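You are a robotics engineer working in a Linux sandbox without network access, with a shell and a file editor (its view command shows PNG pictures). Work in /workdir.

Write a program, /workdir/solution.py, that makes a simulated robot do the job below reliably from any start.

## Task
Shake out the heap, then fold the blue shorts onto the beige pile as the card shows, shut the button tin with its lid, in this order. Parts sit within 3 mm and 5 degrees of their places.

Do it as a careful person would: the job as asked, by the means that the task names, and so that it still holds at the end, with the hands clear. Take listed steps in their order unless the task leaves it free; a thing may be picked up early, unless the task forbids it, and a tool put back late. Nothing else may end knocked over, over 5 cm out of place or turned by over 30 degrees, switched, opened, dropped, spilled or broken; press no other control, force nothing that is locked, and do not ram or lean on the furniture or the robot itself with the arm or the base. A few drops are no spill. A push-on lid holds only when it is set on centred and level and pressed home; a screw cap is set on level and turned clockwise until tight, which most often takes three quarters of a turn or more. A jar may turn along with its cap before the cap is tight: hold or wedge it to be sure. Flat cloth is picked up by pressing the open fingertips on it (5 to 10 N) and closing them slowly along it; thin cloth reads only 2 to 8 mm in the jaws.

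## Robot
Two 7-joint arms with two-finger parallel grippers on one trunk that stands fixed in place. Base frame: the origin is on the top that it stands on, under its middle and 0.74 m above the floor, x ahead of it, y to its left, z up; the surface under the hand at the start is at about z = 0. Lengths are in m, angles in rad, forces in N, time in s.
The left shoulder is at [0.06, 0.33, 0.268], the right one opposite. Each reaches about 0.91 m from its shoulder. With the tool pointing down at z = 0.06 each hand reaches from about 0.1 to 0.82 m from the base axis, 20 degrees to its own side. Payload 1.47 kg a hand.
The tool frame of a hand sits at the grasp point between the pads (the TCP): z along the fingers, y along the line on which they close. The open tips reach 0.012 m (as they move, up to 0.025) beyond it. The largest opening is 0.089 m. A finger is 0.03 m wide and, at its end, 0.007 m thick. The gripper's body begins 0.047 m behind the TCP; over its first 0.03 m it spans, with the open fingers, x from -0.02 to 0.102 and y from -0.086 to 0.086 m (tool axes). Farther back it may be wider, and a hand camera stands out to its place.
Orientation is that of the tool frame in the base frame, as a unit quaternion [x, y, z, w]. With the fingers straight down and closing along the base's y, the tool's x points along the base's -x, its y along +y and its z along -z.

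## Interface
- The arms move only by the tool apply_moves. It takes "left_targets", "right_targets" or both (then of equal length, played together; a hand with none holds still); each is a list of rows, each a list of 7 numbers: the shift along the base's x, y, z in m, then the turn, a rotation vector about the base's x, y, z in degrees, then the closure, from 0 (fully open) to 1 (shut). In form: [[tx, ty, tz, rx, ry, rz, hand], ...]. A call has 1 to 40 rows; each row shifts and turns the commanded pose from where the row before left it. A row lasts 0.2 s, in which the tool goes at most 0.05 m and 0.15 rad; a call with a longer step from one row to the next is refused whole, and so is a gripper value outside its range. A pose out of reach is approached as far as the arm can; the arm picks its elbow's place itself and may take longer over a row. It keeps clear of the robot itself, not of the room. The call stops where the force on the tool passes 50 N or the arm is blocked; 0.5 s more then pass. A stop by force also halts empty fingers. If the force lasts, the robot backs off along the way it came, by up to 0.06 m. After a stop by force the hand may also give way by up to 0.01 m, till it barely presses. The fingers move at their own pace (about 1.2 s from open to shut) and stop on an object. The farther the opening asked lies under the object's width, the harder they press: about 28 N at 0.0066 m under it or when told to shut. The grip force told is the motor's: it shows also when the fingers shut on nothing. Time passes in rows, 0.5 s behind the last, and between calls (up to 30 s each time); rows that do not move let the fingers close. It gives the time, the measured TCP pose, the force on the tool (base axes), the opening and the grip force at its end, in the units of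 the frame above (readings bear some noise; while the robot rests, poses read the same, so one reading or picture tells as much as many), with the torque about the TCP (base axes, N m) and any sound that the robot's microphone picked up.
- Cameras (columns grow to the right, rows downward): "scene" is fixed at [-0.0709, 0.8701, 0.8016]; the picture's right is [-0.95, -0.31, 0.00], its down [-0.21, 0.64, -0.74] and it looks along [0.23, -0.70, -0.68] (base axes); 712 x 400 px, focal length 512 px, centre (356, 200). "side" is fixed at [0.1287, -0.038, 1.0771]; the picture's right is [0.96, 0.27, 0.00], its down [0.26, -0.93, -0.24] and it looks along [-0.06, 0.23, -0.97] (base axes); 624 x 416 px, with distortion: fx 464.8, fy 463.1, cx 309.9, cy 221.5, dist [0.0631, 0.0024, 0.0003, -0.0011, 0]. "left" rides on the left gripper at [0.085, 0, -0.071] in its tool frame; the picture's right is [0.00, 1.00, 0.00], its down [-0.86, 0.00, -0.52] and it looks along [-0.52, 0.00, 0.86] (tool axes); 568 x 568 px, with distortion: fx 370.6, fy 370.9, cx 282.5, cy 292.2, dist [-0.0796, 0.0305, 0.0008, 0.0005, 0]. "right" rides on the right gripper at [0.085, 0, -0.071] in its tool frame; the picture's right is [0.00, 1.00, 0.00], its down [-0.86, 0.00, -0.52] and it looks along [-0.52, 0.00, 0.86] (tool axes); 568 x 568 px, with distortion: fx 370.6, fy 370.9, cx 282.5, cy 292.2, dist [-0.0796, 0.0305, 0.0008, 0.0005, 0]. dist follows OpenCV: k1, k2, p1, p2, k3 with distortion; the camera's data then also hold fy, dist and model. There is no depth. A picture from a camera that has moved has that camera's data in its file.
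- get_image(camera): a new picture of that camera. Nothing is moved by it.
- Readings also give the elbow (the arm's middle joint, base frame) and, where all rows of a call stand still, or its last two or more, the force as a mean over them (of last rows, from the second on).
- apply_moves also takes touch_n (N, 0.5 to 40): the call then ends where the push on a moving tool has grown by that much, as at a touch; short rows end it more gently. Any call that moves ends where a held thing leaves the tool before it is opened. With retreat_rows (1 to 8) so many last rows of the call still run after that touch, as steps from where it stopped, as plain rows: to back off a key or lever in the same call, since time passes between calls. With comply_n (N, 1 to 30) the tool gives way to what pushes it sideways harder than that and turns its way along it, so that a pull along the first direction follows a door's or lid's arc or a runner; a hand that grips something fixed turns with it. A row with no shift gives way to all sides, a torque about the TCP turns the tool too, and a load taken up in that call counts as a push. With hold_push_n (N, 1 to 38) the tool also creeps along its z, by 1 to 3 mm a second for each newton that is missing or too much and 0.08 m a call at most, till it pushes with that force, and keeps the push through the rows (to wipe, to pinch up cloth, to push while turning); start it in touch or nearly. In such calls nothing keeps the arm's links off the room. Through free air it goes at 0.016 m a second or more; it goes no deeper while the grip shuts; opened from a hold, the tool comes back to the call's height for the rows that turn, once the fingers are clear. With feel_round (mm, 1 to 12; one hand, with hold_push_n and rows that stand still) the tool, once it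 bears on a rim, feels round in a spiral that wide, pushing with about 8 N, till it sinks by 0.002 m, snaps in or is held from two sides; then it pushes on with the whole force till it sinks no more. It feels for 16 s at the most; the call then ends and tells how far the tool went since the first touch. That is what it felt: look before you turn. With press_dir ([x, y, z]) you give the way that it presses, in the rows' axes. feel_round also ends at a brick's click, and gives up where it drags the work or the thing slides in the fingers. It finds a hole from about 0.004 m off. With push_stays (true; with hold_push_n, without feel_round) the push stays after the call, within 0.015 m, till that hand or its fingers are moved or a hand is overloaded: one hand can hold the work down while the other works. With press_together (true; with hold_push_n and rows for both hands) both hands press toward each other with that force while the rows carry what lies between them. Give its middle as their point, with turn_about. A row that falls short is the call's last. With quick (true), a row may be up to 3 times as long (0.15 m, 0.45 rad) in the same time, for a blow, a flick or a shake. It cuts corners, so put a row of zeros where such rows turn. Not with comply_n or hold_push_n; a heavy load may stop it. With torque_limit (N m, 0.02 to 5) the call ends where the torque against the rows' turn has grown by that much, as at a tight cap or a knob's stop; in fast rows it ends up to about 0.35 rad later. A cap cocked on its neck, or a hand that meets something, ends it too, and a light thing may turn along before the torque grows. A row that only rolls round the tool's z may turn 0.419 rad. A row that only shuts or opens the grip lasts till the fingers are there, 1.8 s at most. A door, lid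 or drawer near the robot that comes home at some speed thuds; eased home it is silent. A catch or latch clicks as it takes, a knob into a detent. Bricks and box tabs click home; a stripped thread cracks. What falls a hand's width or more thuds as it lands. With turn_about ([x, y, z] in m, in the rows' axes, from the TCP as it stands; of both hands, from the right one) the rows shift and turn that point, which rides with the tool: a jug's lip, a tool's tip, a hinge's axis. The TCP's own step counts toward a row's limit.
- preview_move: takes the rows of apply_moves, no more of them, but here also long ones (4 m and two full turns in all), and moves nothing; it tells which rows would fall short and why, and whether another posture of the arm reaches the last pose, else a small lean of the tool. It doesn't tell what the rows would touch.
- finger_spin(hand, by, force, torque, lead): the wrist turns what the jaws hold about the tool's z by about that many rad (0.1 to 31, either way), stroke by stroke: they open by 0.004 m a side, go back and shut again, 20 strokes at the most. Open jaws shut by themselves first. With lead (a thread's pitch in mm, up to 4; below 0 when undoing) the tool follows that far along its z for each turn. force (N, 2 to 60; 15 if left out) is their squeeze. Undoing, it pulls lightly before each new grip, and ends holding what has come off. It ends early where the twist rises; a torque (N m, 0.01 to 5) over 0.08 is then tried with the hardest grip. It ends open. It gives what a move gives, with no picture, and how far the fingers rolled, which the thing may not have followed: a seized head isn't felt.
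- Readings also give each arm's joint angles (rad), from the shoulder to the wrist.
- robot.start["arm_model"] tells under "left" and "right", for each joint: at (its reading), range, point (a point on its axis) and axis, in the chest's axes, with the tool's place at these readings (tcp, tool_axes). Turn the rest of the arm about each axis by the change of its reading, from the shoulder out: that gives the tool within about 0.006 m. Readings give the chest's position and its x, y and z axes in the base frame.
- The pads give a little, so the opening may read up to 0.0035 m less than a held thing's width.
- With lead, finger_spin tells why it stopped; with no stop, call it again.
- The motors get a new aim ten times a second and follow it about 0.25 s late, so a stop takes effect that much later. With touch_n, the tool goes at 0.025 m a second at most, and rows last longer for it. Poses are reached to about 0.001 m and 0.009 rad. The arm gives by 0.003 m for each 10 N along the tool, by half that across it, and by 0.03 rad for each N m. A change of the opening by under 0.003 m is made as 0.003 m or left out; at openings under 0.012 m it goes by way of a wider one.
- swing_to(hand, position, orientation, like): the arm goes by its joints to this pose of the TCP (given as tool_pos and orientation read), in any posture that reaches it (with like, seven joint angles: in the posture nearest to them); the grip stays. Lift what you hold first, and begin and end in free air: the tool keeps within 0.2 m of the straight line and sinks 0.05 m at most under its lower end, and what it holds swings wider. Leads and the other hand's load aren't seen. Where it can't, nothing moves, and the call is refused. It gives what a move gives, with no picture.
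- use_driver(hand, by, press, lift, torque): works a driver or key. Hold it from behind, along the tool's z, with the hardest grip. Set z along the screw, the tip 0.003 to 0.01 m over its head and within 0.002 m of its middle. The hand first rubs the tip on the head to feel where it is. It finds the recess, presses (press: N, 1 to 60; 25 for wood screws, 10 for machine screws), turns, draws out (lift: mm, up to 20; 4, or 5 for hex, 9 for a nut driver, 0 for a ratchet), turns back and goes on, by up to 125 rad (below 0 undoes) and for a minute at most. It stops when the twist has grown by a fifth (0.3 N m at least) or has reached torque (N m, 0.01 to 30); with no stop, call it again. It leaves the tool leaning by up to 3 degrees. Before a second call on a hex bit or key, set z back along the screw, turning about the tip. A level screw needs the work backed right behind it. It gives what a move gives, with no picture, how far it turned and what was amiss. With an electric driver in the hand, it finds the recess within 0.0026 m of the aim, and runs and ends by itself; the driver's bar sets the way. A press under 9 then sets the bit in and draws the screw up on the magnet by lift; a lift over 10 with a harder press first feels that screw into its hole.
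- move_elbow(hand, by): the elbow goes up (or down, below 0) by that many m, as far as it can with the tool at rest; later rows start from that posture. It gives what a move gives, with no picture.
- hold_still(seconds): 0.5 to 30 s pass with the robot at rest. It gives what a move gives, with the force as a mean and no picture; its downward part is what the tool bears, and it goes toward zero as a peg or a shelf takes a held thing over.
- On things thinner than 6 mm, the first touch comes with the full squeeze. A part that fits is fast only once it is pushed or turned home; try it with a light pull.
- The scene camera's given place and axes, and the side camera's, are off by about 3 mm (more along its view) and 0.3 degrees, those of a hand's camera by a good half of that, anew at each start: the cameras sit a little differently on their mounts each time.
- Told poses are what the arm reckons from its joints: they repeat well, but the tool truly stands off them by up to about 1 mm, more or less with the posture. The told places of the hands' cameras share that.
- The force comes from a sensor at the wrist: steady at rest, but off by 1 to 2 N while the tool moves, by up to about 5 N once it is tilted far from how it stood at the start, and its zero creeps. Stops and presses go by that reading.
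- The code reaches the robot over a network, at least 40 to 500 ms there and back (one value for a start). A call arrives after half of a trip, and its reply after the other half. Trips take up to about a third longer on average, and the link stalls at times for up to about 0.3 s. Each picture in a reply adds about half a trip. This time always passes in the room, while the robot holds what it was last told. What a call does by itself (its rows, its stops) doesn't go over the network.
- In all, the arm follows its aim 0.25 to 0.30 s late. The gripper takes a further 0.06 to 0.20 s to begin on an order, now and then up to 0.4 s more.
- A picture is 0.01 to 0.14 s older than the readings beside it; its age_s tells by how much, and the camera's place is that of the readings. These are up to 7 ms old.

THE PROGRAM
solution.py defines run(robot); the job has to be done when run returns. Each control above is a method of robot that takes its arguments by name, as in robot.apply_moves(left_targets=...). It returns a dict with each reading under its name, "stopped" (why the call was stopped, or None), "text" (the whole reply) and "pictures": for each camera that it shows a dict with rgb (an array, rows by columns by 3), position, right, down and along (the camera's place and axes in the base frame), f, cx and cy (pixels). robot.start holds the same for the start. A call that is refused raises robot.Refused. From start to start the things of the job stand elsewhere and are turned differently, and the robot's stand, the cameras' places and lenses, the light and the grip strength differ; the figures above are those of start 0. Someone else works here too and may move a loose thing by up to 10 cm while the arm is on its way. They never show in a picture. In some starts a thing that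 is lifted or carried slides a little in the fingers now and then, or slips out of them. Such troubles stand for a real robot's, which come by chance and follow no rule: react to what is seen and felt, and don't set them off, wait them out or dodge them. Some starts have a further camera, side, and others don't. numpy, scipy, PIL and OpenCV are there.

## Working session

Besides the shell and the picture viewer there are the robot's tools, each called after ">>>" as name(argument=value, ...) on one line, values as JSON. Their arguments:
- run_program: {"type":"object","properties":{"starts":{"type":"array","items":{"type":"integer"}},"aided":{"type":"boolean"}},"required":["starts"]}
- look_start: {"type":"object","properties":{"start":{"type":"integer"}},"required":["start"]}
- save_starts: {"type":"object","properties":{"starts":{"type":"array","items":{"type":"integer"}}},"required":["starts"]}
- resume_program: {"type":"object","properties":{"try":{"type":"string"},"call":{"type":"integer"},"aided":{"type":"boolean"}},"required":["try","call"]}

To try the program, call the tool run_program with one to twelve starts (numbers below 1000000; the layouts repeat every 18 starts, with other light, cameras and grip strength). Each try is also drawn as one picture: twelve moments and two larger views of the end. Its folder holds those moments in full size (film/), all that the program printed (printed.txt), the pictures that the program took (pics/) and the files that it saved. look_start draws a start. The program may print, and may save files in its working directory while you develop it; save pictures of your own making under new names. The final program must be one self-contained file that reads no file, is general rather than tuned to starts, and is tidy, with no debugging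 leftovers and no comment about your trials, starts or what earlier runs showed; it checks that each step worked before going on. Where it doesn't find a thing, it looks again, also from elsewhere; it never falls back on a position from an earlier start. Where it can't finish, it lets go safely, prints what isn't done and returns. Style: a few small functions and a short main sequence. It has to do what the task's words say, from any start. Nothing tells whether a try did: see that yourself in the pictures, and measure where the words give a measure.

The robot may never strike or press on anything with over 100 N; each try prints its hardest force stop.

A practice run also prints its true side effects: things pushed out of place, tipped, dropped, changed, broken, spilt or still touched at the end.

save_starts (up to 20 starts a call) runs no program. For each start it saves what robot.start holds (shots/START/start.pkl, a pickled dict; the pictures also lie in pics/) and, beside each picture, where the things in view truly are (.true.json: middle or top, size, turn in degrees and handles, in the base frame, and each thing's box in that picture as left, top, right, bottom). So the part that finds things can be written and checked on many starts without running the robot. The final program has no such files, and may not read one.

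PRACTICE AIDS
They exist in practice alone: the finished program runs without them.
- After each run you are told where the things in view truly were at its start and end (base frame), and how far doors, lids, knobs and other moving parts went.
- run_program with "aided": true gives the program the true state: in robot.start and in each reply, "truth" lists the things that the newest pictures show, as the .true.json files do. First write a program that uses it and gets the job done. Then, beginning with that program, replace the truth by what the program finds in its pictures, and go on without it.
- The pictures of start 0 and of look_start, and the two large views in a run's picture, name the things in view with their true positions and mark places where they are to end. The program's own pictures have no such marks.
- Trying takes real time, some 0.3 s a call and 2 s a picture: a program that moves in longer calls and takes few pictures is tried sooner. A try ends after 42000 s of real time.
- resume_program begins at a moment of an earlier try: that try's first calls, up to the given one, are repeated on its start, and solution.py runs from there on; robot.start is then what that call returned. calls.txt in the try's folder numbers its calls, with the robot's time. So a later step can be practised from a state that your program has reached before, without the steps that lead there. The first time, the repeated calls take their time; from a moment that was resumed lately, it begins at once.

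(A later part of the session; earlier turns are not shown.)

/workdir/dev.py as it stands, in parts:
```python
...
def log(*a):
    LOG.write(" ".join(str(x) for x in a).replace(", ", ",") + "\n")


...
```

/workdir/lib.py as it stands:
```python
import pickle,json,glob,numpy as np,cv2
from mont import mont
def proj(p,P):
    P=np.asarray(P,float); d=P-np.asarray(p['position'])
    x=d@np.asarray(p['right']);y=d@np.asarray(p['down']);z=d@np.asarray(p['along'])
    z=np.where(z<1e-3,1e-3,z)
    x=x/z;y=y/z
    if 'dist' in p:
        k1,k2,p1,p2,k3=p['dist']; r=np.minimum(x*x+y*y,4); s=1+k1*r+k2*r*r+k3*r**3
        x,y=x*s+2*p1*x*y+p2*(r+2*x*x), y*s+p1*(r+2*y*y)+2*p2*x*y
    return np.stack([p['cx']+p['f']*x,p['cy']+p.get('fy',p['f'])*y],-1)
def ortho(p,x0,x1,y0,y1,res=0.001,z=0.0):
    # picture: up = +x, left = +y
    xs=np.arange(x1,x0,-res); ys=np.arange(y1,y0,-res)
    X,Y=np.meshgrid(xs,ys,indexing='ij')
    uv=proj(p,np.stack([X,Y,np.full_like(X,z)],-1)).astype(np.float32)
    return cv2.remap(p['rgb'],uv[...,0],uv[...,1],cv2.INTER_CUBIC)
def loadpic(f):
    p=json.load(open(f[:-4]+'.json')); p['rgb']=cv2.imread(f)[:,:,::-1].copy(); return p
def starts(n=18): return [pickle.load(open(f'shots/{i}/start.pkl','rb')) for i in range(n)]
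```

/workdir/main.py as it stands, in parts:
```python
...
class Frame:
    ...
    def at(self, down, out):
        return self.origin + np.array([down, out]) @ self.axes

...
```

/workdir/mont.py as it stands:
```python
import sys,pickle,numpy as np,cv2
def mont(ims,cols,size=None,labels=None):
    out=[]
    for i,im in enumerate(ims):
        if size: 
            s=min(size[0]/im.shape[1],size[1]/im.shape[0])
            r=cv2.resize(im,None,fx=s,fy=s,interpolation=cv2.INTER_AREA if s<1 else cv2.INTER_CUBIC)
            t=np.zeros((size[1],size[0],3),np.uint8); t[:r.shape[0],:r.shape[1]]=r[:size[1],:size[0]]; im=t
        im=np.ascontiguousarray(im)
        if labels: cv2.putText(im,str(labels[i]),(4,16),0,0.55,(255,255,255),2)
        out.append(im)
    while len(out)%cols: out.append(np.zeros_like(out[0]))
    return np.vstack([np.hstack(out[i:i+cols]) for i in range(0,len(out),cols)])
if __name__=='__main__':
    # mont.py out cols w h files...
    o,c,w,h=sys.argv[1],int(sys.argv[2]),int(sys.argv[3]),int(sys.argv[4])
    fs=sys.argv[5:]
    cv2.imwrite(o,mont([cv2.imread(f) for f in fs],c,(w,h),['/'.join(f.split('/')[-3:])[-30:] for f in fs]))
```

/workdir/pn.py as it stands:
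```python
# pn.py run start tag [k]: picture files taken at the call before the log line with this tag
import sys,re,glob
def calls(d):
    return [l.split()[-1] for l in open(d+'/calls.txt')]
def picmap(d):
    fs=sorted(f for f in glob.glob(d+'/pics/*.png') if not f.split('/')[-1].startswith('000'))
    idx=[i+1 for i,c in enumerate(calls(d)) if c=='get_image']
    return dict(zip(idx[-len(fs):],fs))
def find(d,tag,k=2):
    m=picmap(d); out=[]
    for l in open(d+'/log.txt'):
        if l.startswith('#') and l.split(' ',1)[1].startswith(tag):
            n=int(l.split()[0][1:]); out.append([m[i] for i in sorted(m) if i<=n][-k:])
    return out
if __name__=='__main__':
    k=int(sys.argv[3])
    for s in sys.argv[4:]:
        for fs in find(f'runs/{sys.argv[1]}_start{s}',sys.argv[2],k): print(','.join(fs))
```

View /workdir/v/a.png

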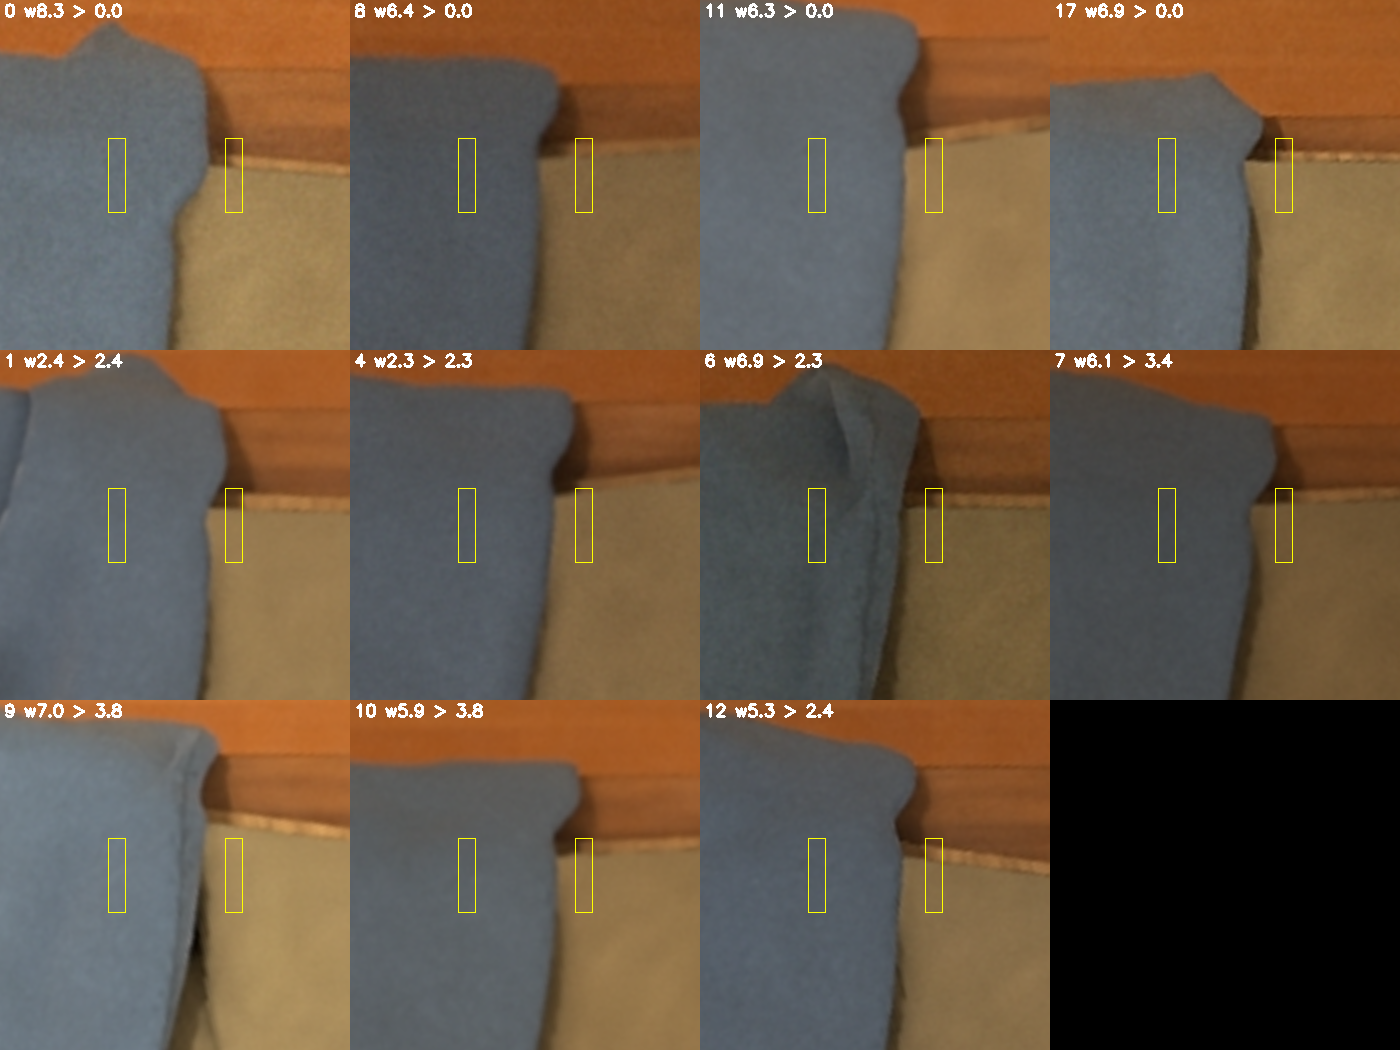

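```bash
cd /workdir; python3 dual.py 0.05,0.62,-0.2,0.37 0.0013 4 $(python3 pn.py 022 doubled 2 1 4 6 7 9 10 12) $(python3 pn.py 019 doubled 2 1 10 7 9 15); cp v/a.png v/b.png; python3 fin.py 019 1 10 12 15 6 7 9; grep -n -A40 "^def fold_legs" old/main019.py | head -48
```

```text
529:def fold_legs(arms, pile, shorts, local):
530-    """Lay the right half on the left one, by its waist corner and the hem corner that the right hand still holds."""
531-    right, left = (edge_at(local, 0.025, side) for side in (-1, 1))
532-    grip = Grip(shorts.at(0.025, right + 0.008), shorts.angle, 0.04)
533-    pinch(arms, pile, {"left": grip})
534-    starts = {h: shorts.local(arms.tcp(h)[:2]) for h in HANDS}
535-    ends = {"left": np.array([0.025, left - 0.025]), "right": np.array([P["hem"], edge_at(local, 0.22, 1) + 0.005 + P["hem_out"]])}
536-    ends["right"][0] -= max(shorts.at(*ends["right"])[0] - 0.6, 0)
537-
538-    def swept(turn, rise=0.0, out=0.0):
539-        share = (1 - np.cos(np.radians(turn))) / 2
540-        return {h: dict(at=[*shorts.at(*(starts[h] + share * (ends[h] - starts[h]) + [0, out])),
541-                            TIPS + 0.02 + PILE_TOP * (1 - turn / 180) + radius * np.sin(np.radians(turn)) + rise],
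542-                        lean=[0, -25 * min(turn / 90, 1) * (h == "left")]) for h, radius in (("left", 0.15), ("right", 0.24))}
543-
544-    arms.carry(HANDS, *[swept(turn) for turn in (20, 45, 70, 90, 110, 135, 160, 180)])
545-    note("leg held", arms=arms)
546-    arms.move({"left": {}, "rows": 5}, hold_push_n=6, push_stays=True)
547-    arms.move({"right": dict(gap=FULL)}, {"right": dict(up=0.15), "speed": 0.07})
548-    draw_in(arms, shorts)
549-
550-
551-def draw_in(arms, shorts):
552-    """Press the doubled shorts at the waist and slide them in, square, until their fold line lies on the table."""
553-    spots = {"left": shorts.local(arms.tcp("left")[:2]), "right": np.array([0.05, 0.035])}
554-    arms.move({"right": tips_at(shorts.at(*spots["right"]), 0.12, yaw=shorts.angle - 90, gap=0.02), "speed": 0.07}, {"right": dict(up=-0.1)})
555-    arms.move({"right": {}, "rows": 4}, hold_push_n=6)
556-    note("pressed", arms=arms)
557-    target = Frame([WAIST_X, shorts.origin[1]], 0)
558-    turned = {h: dict(at=target.at(*shorts.local(arms.tcp(h)[:2])), yaw=arms.state[h][3] - shorts.angle) for h in HANDS}
559-    arms.move(turned, speed=0.012, hold_push_n=6)
560-    arms.move({h: dict(up=0.014) for h in HANDS}, {"left": dict(gap=0.04), "right": dict(up=0.1)})
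561-    here = arms.tcp("left")
562-    arms.move({"left": dict(at=here + [0, P["brush"], 0.012]), "speed": 0.02}, {"left": dict(at=here + [0.02, P["brush"] + 0.02, 0.1])})
563-
564-
565-def doubled_shorts(cloth):
566-    """Frame of the doubled shorts, with the origin at the waist end of their fold."""
567-    points = GRID[cloth]
568-    corner = points[np.argmax(points @ [-1, -1])]
569-    rough = Frame(corner, 0).local(points)
```

View /workdir/v/b.png

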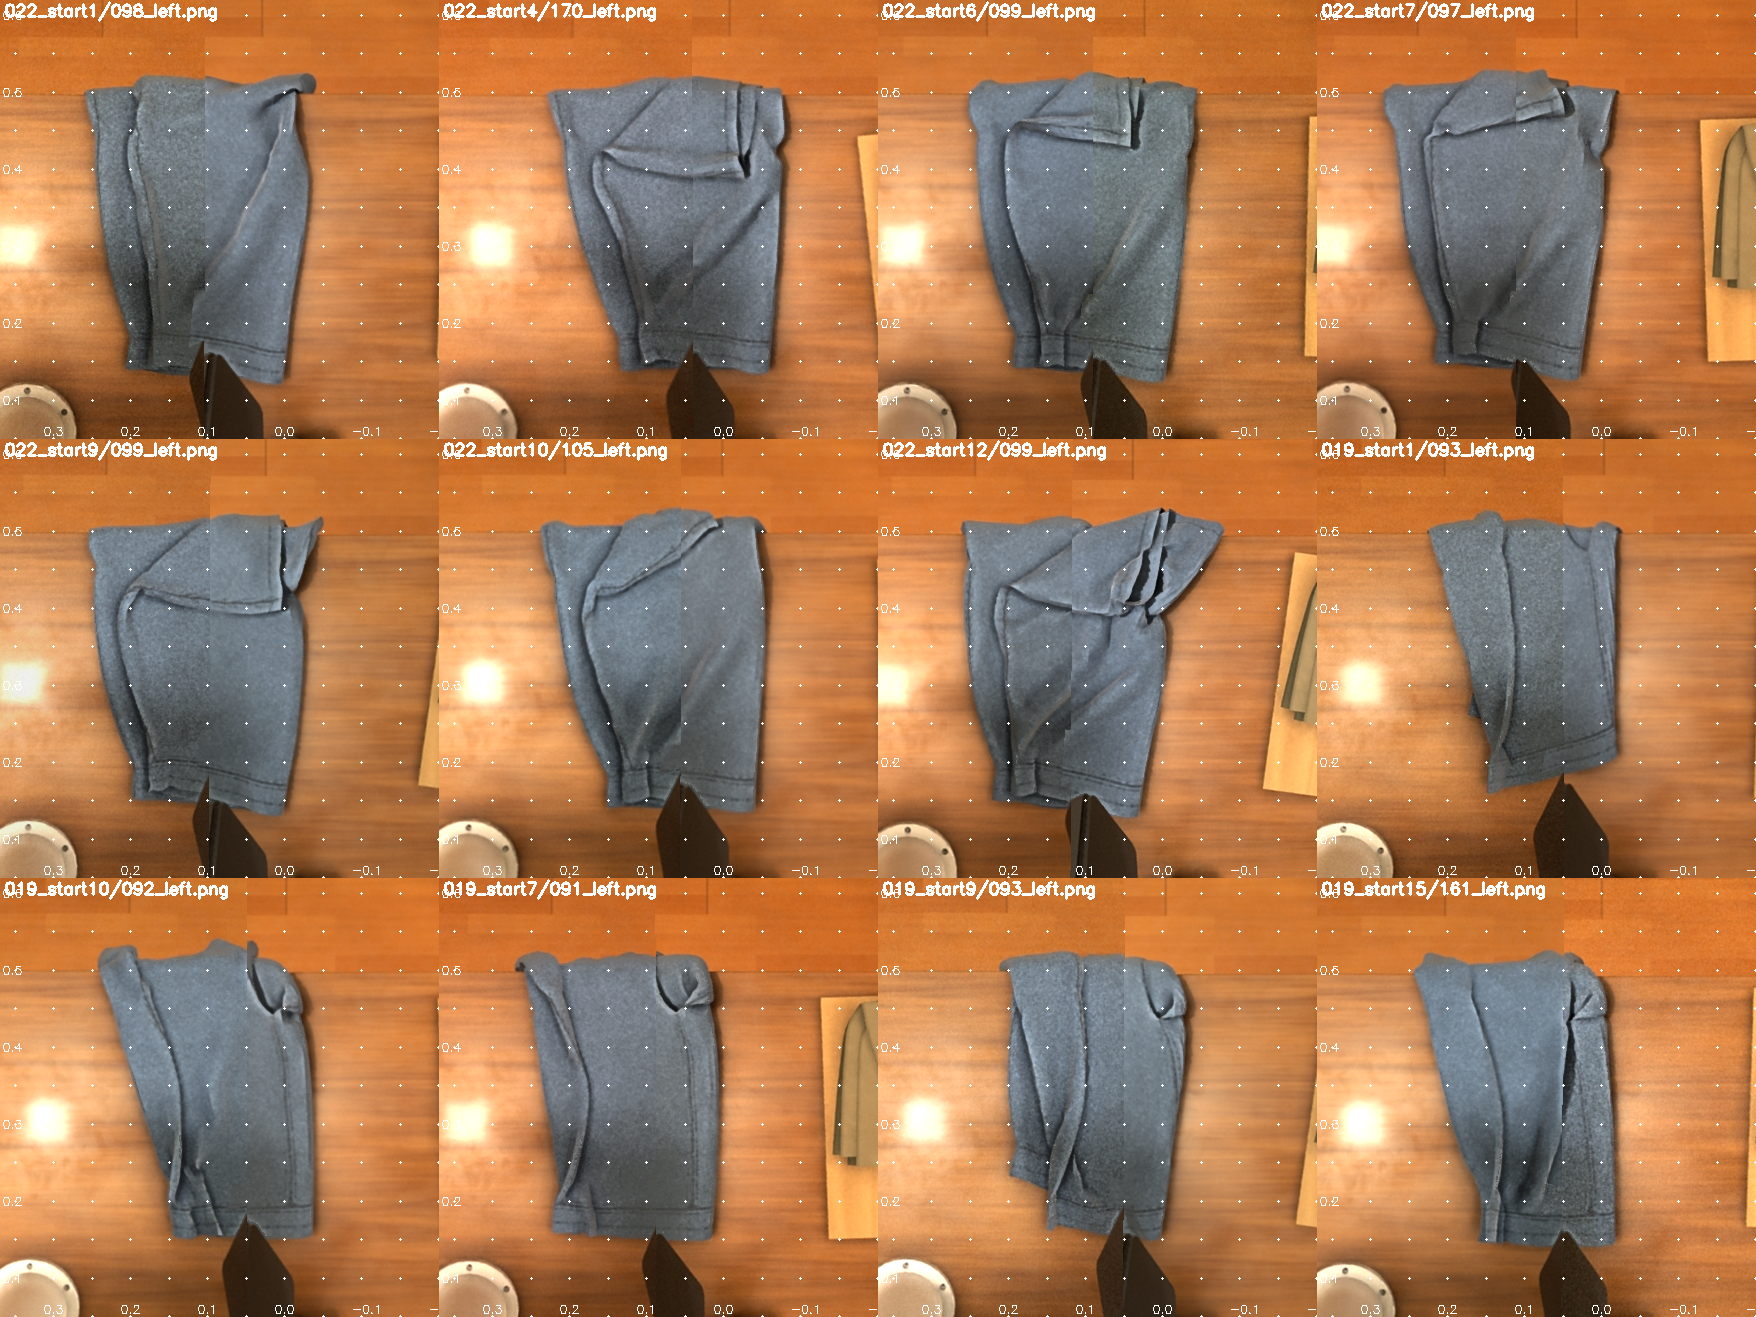

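View /workdir/v/a.png

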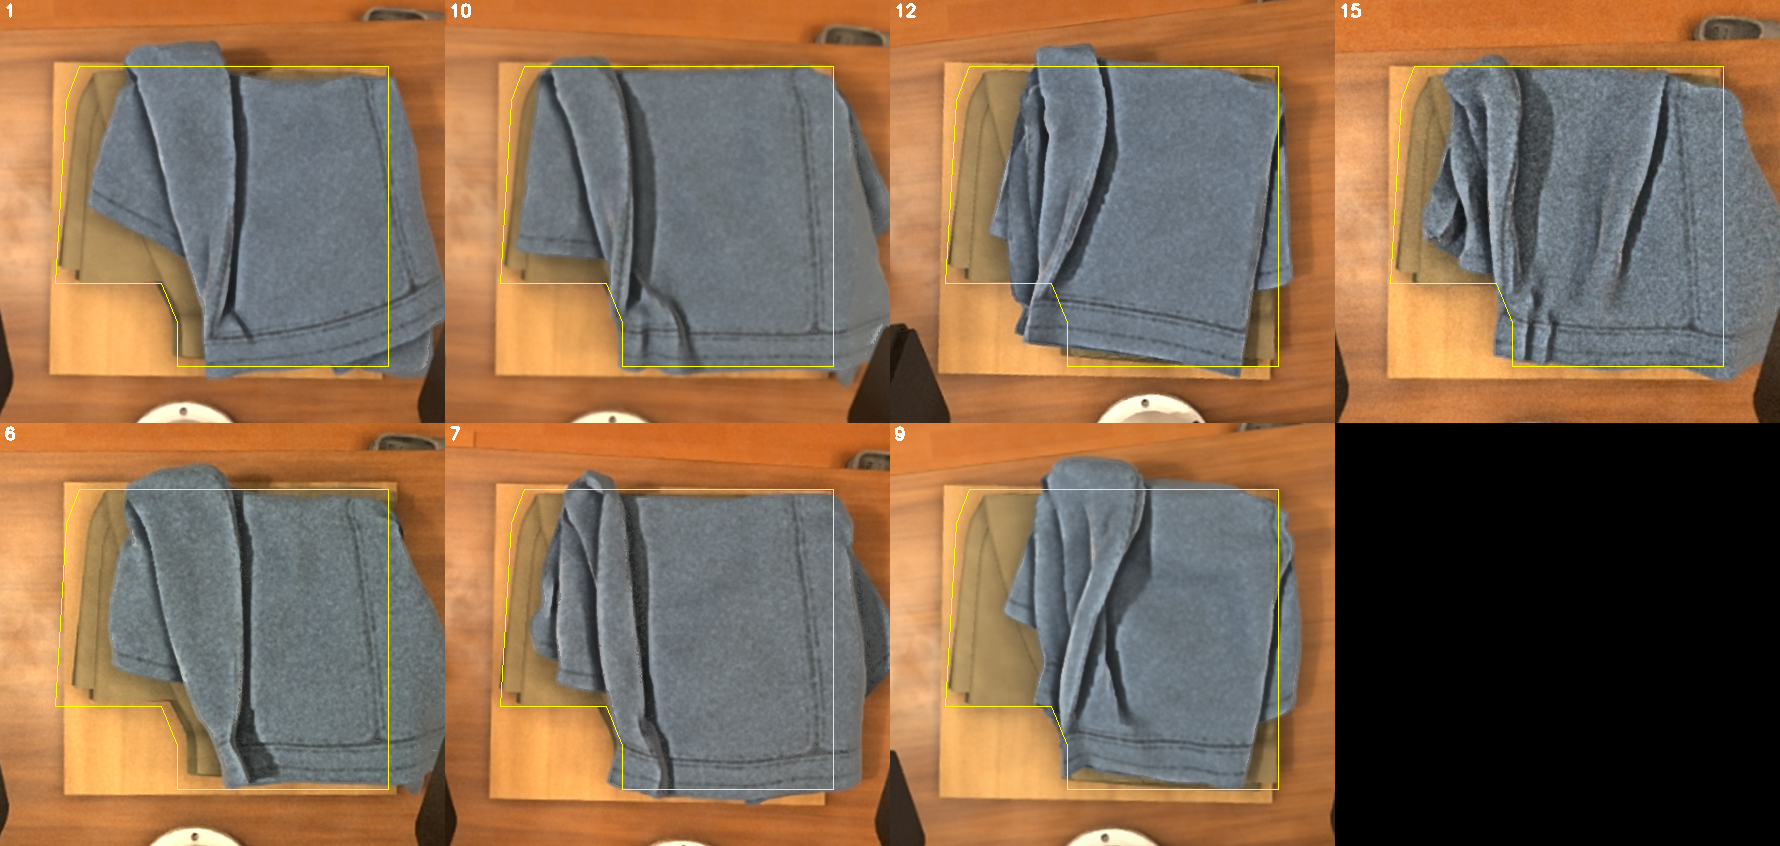

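```bash
cd /workdir; grep -n -E "^#(disc|lid)|^#[0-9]+ trouble" runs/022_start12/log.txt | sed -E 's/TRUE.*//' | head -24; awk '/#[0-9]+ done/{f=1} f' runs/022_start12/log.txt | grep -E "^  #" | sed -E 's/ q\[[^]]*\]//g' | head -24 | cut -c1-200; python3 - <<'E'
from pn import *
from lib import *
d='runs/022_start12'; m=picmap(d)
fs=[m[i] for i in sorted(m) if 100<i<136]
print([(i,m[i].split('/')[-1]) for i in sorted(m) if 100<i<136])
cv2.imwrite('v/a.png',mont([cv2.resize(cv2.imread(f),(440,440)) for f in fs],4,None,[f.split('/')[-1] for f in fs]))
E
```

```text
80:#disc lid 1.00 [-1.3  0.2]
82:#disc lid 1.00 [0.8 2.5]
84:#disc lid 1.00 [ 0.2 -0.8]
88:#lid top z 0.0500 at [0.3785 0.4449] tin [0.263,0.492,0.018] lid [0.378,0.444,0.016] 0
92:#disc tin 0.61 [-0.7 -1.4]
94:#disc tin 0.81 [0.8 1.9]
96:#disc tin 0.71 [-0.3 -1. ]
99:#lid set z 0.0564 at [0.2633 0.4925] tin [0.263,0.491,0.018] lid [0.257,0.489,0.044] 5
105:#lid pressed z 0.0613 at [0.2633 0.4925] tin [0.264,0.492,0.018] lid [0.183,0.495,0.008] 180
108:#disc lid 0.37 [70.9 -5. ]
109:#134 trouble the lid does not sit on the tin 
111:#disc lid 1.00 [ 1.4 -1.9]
113:#disc lid 0.99 [0.6 3.5]
115:#disc lid 0.99 [-0.3 -0.9]
119:#lid top z 0.0341 at [0.1832 0.4963] tin [0.264,0.492,0.018] lid [0.183,0.495,0.008] 180
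120:#145 trouble the lid is not where it was seen 
122:#disc lid 1.00 [ 1.8 -2.6]
124:#disc lid 0.97 [1.2 3.2]
126:#disc lid 0.99 [ 0.4 -0.9]
130:#lid top z 0.0306 at [0.1848 0.4932] tin [0.264,0.492,0.018] lid [0.185,0.491,0.008] 180
131:#156 trouble the lid is not where it was seen 
133:#disc lid 0.69 [-1.8 64.6]
135:#disc lid 0.50 [-18.8  74.1]
137:#disc lid 0.54 [-72.8  -4. ]
  #102 t160.7 r4866 | l [0.327,0.161,0.395] w88.7 F[-0.3,-0.2,-0.1] stops so far: 1
  #103 t161.7 r4869 | r [0.28,-0.323,0.444] w88.7 F[0.2,0.2,-0.1] stops so far: 1
  #104 t163.6 r4875 | l [0.277,0.336,0.315] w88.7 F[0.1,0.2,0.3] stops so far: 1
  #106 t166.9 r4905 | l [0.366,0.515,0.144] w88.7 F[-0.3,-0.2,-0.1] stops so far: 1
  #108 t170.3 r4926 | l [0.39,0.376,0.145] w88.7 F[0.1,0.9,0.3] stops so far: 1
  #110 t172.5 r4936 | l [0.389,0.377,0.145] w20.1 F[0.1,0.6,0.1] stops so far: 1
  #111 t174.5 r4959 | l [0.379,0.446,0.084] w20.1 F[-0.3,0.4,-0.1] stops so far: 1
  #112 t176.9 r4977 | l [0.379,0.446,0.05] w20.1 F[-0.5,0.4,0.9] OFF [0.001,0.001,0.02] 0.00 stops so far: 1 stopped in row 2 (left hand): the force on the tool changed by as much as was asked; the co
  #114 t177.9 r4985 | l [0.378,0.446,0.065] w20.1 F[0.0,0.3,-0.4] stops so far: 1
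  #115 t181.3 r5021 | l [0.379,0.446,0.12] w54.7 F[0.3,0.2,-0.5] stops so far: 1
  #116 t182.7 r5066 | l [0.276,0.335,0.315] w54.4 F[0.5,0.4,-0.1] stops so far: 1
  #118 t186.1 r5117 | l [0.25,0.56,0.145] w54.4 F[0.0,0.0,-0.1] stops so far: 1
  #120 t189.3 r5142 | l [0.274,0.421,0.145] w54.4 F[0.6,0.3,-0.2] stops so far: 1
  #122 t191.5 r5165 | l [0.262,0.493,0.074] w54.4 F[0.1,0.2,-0.1] stops so far: 1
  #123 t193.3 r5180 | l [0.263,0.493,0.056] w54.4 F[-0.3,0.3,-0.4] OFF [-0.001,0.0,0.016] 0.00 stops so far: 1 stopped in row 1 (left hand): the force on the tool changed by as much as was asked; the 
  #125 t194.8 r5189 | l [0.262,0.493,0.056] w74.8 F[-0.3,0.3,-0.2] stops so far: 1
  #126 t197.0 r5203 | l [0.263,0.492,0.1] w20.1 F[-0.1,0.1,-0.2] stops so far: 1
  #127 t198.0 r5207 | l [0.263,0.493,0.086] w20.1 F[-0.2,0.3,0.1] stops so far: 1
  #128 t200.0 r5219 | l [0.263,0.493,0.061] w20.1 F[-0.4,0.3,-0.3] OFF [-0.0,0.0,0.031] 0.00 stops so far: 1 stopped in row 2 (left hand): the force on the tool changed by as much as was asked; the co
  #129 t201.6 r5230 | l [0.264,0.493,0.061] w20.7 F[-7.7,-2.9,23.9] stops so far: 1
  #131 t202.8 r5244 | l [0.264,0.492,0.112] w20.1 F[-0.1,0.4,-0.2] OFF [-0.0,-0.001,-0.008] 0.01 stops so far: 1
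  #132 t204.0 r5264 | l [0.202,0.458,0.195] w20.1 F[-0.5,-0.1,-0.2] stops so far: 1
  #135 t205.6 r5296 | l [0.276,0.334,0.315] w20.1 F[0.4,0.3,-0.1] stops so far: 1
  #137 t209.0 r5331 | l [0.172,0.562,0.144] w20.1 F[-0.2,-0.3,-0.1] stops so far: 1
[(101, '121_scene.png'), (105, '125_left.png'), (107, '127_left.png'), (109, '130_left.png'), (113, '134_left.png'), (117, '139_left.png'), (119, '141_left.png'), (121, '143_left.png'), (124, '147_left.png'), (130, '154_left.png'), (133, '157_left.png'), (134, '158_scene.png')]
```

View /workdir/v/a.png

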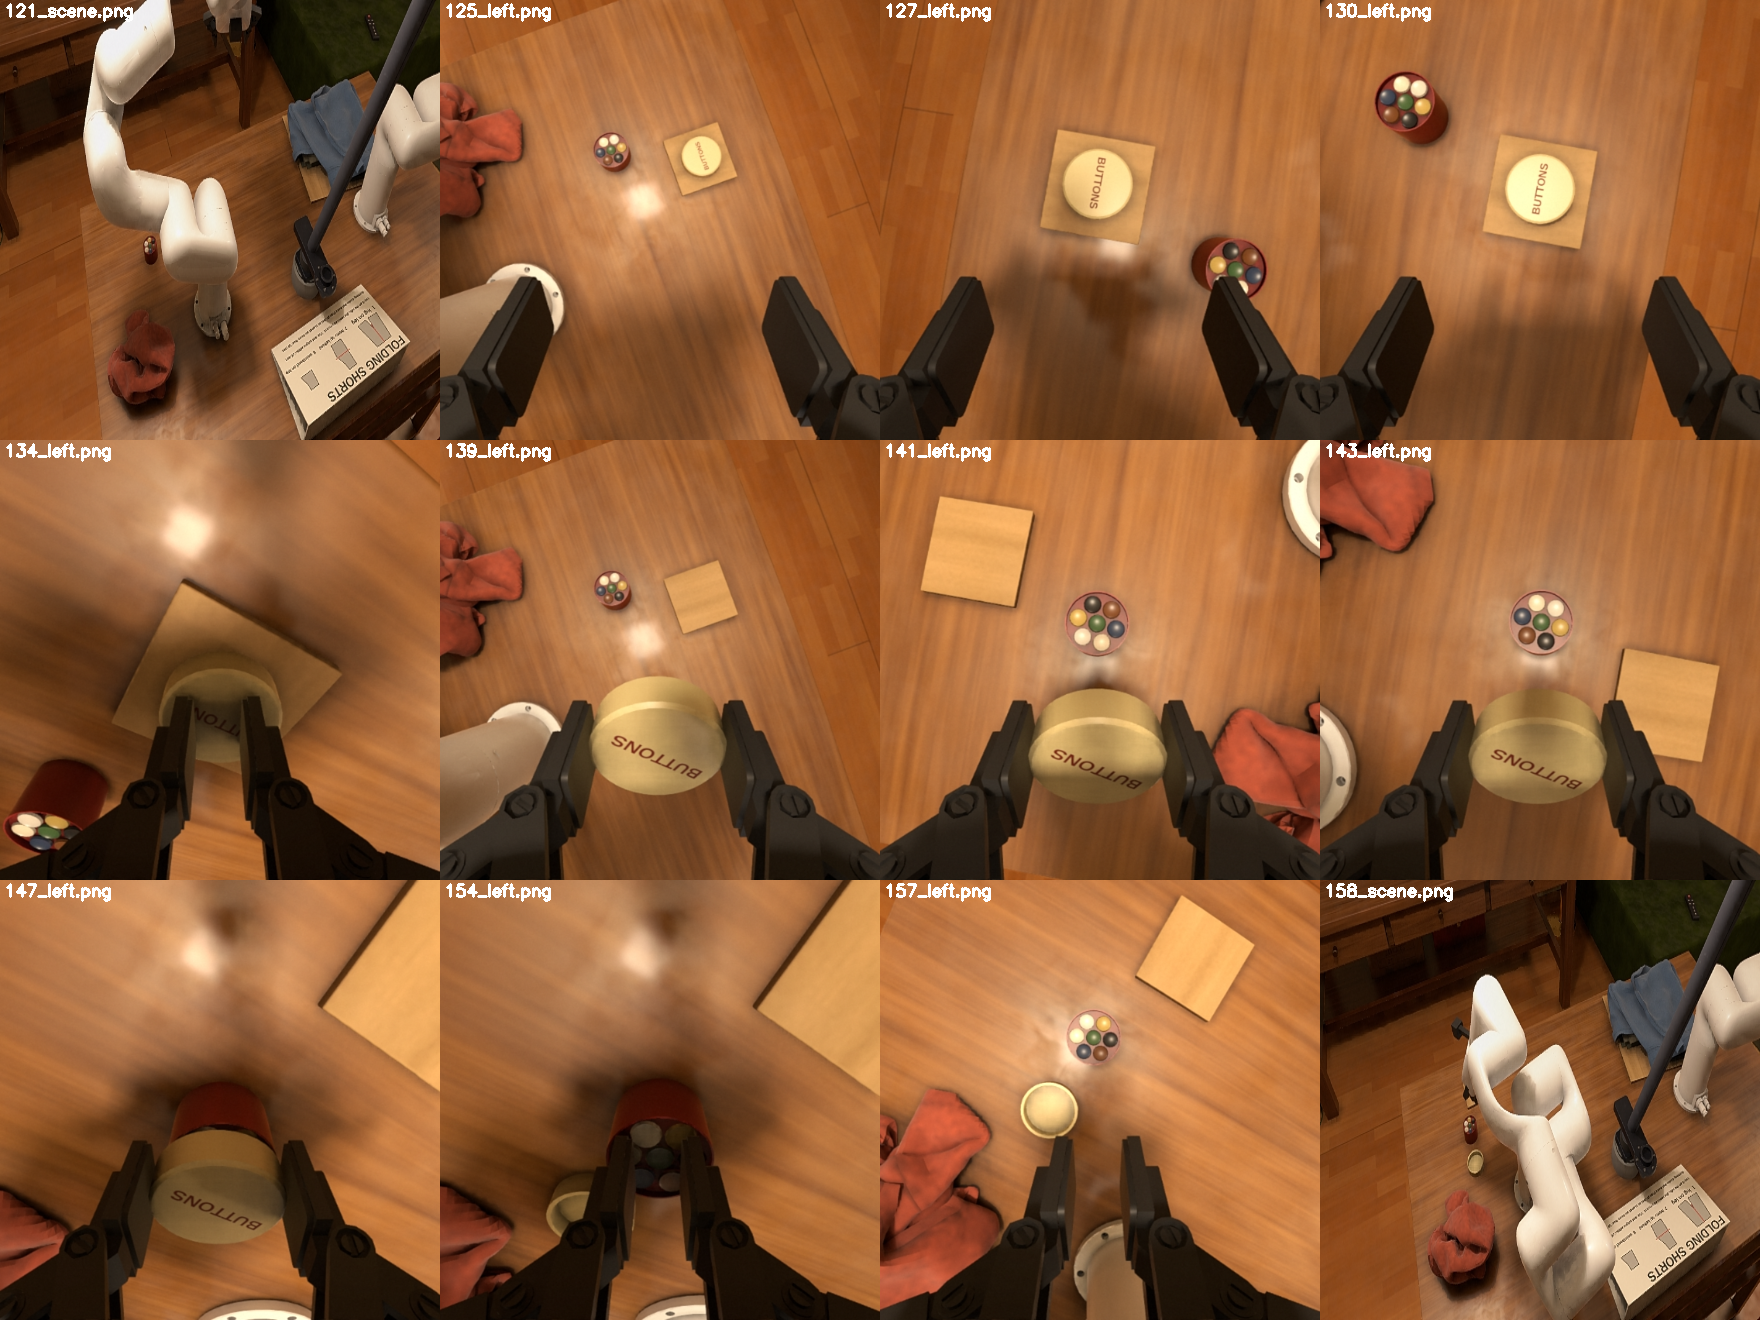

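```bash
cd /workdir; grep -h -E "^#lid (set|pressed|top)" runs/*/log.txt | awk '{print $2,$4,$(NF-3),$(NF-1),$NF}' | sort | cut -c1-100 | column -c 200 | head -50
```

```text
bash: column: command not found
```

```bash
cd /workdir; python3 - <<'E'
import glob,re
for f in sorted(glob.glob('runs/*/log.txt')):
    o=[]
    for l in open(f):
        m=re.match(r'#lid (\w+) z (\S+) at.*tin (\[.*?\]) lid (\[.*?\]) (\S+)',l)
        if m:
            a,b=eval(m[3]),eval(m[4])
            o.append(f"{m[1]} {m[2]}"+(f" d({1000*(b[0]-a[0]):.0f},{1000*(b[1]-a[1]):.0f}) z{b[2]} t{m[5]}" if m[1]!='top' else ''))
    if o: print(f[5:-8],' | '.join(o[:3]))
E
```

```text
016_start0 top 0.0499 | set 0.0487 d(0,0) z0.032 t0 | pressed 0.0653 d(1,0) z0.032 t0
016_start1 top 0.0498 | set 0.0487 d(-1,-1) z0.032 t0 | pressed 0.0647 d(0,0) z0.032 t0
016_start13 top 0.0501 | set 0.0494 d(1,-1) z0.032 t0 | pressed 0.0656 d(0,0) z0.032 t0
016_start4 top 0.0495 | set 0.0483 d(-1,0) z0.032 t0 | pressed 0.0651 d(0,1) z0.032 t0
016_start5 top 0.0497 | set 0.0490 d(1,-1) z0.032 t0 | pressed 0.0651 d(0,0) z0.032 t0
016_start8 top 0.0497 | set 0.0484 d(0,0) z0.033 t0 | pressed 0.0654 d(0,0) z0.032 t0
019_start1 top 0.0496 | set 0.0486 d(0,1) z0.032 t0 | pressed 0.0653 d(0,1) z0.032 t0
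019_start10 top 0.0497 | set 0.0486 d(0,0) z0.033 t0 | pressed 0.0650 d(1,0) z0.032 t0
019_start12 top 0.0502 | set 0.0453 d(0,0) z0.032 t0 | pressed 0.0657 d(0,0) z0.032 t0
019_start15 top 0.0496 | set 0.0494 d(0,0) z0.032 t0 | pressed 0.0648 d(0,1) z0.032 t0
019_start6 top 0.0494 | set 0.0484 d(0,0) z0.033 t0 | pressed 0.0651 d(1,1) z0.032 t0
019_start7 top 0.0494 | set 0.0479 d(0,-1) z0.032 t0 | pressed 0.0653 d(0,0) z0.032 t0
019_start9 top 0.0497 | set 0.0486 d(1,1) z0.032 t0 | pressed 0.0653 d(0,1) z0.032 t0
022_start1 top 0.0497 | set 0.0488 d(0,0) z0.032 t0 | pressed 0.0650 d(0,1) z0.032 t0
022_start10 top 0.0494 | set 0.0485 d(0,0) z0.033 t0 | pressed 0.0652 d(1,1) z0.032 t0
022_start12 top 0.0500 | set 0.0564 d(-6,-2) z0.044 t5 | pressed 0.0613 d(-81,3) z0.008 t180
022_start4 top 0.0494 | set 0.0482 d(0,1) z0.032 t0 | pressed 0.0652 d(0,1) z0.032 t0
022_start6 top 0.0495 | set 0.0491 d(-1,0) z0.035 t0 | pressed 0.0648 d(0,0) z0.032 t0
022_start7 top 0.0495 | set 0.0489 d(1,-1) z0.032 t0 | pressed 0.0650 d(0,-1) z0.032 t0
022_start9 top 0.0493 | set 0.0484 d(-1,-1) z0.032 t0 | pressed 0.0651 d(1,0) z0.032 t0
```

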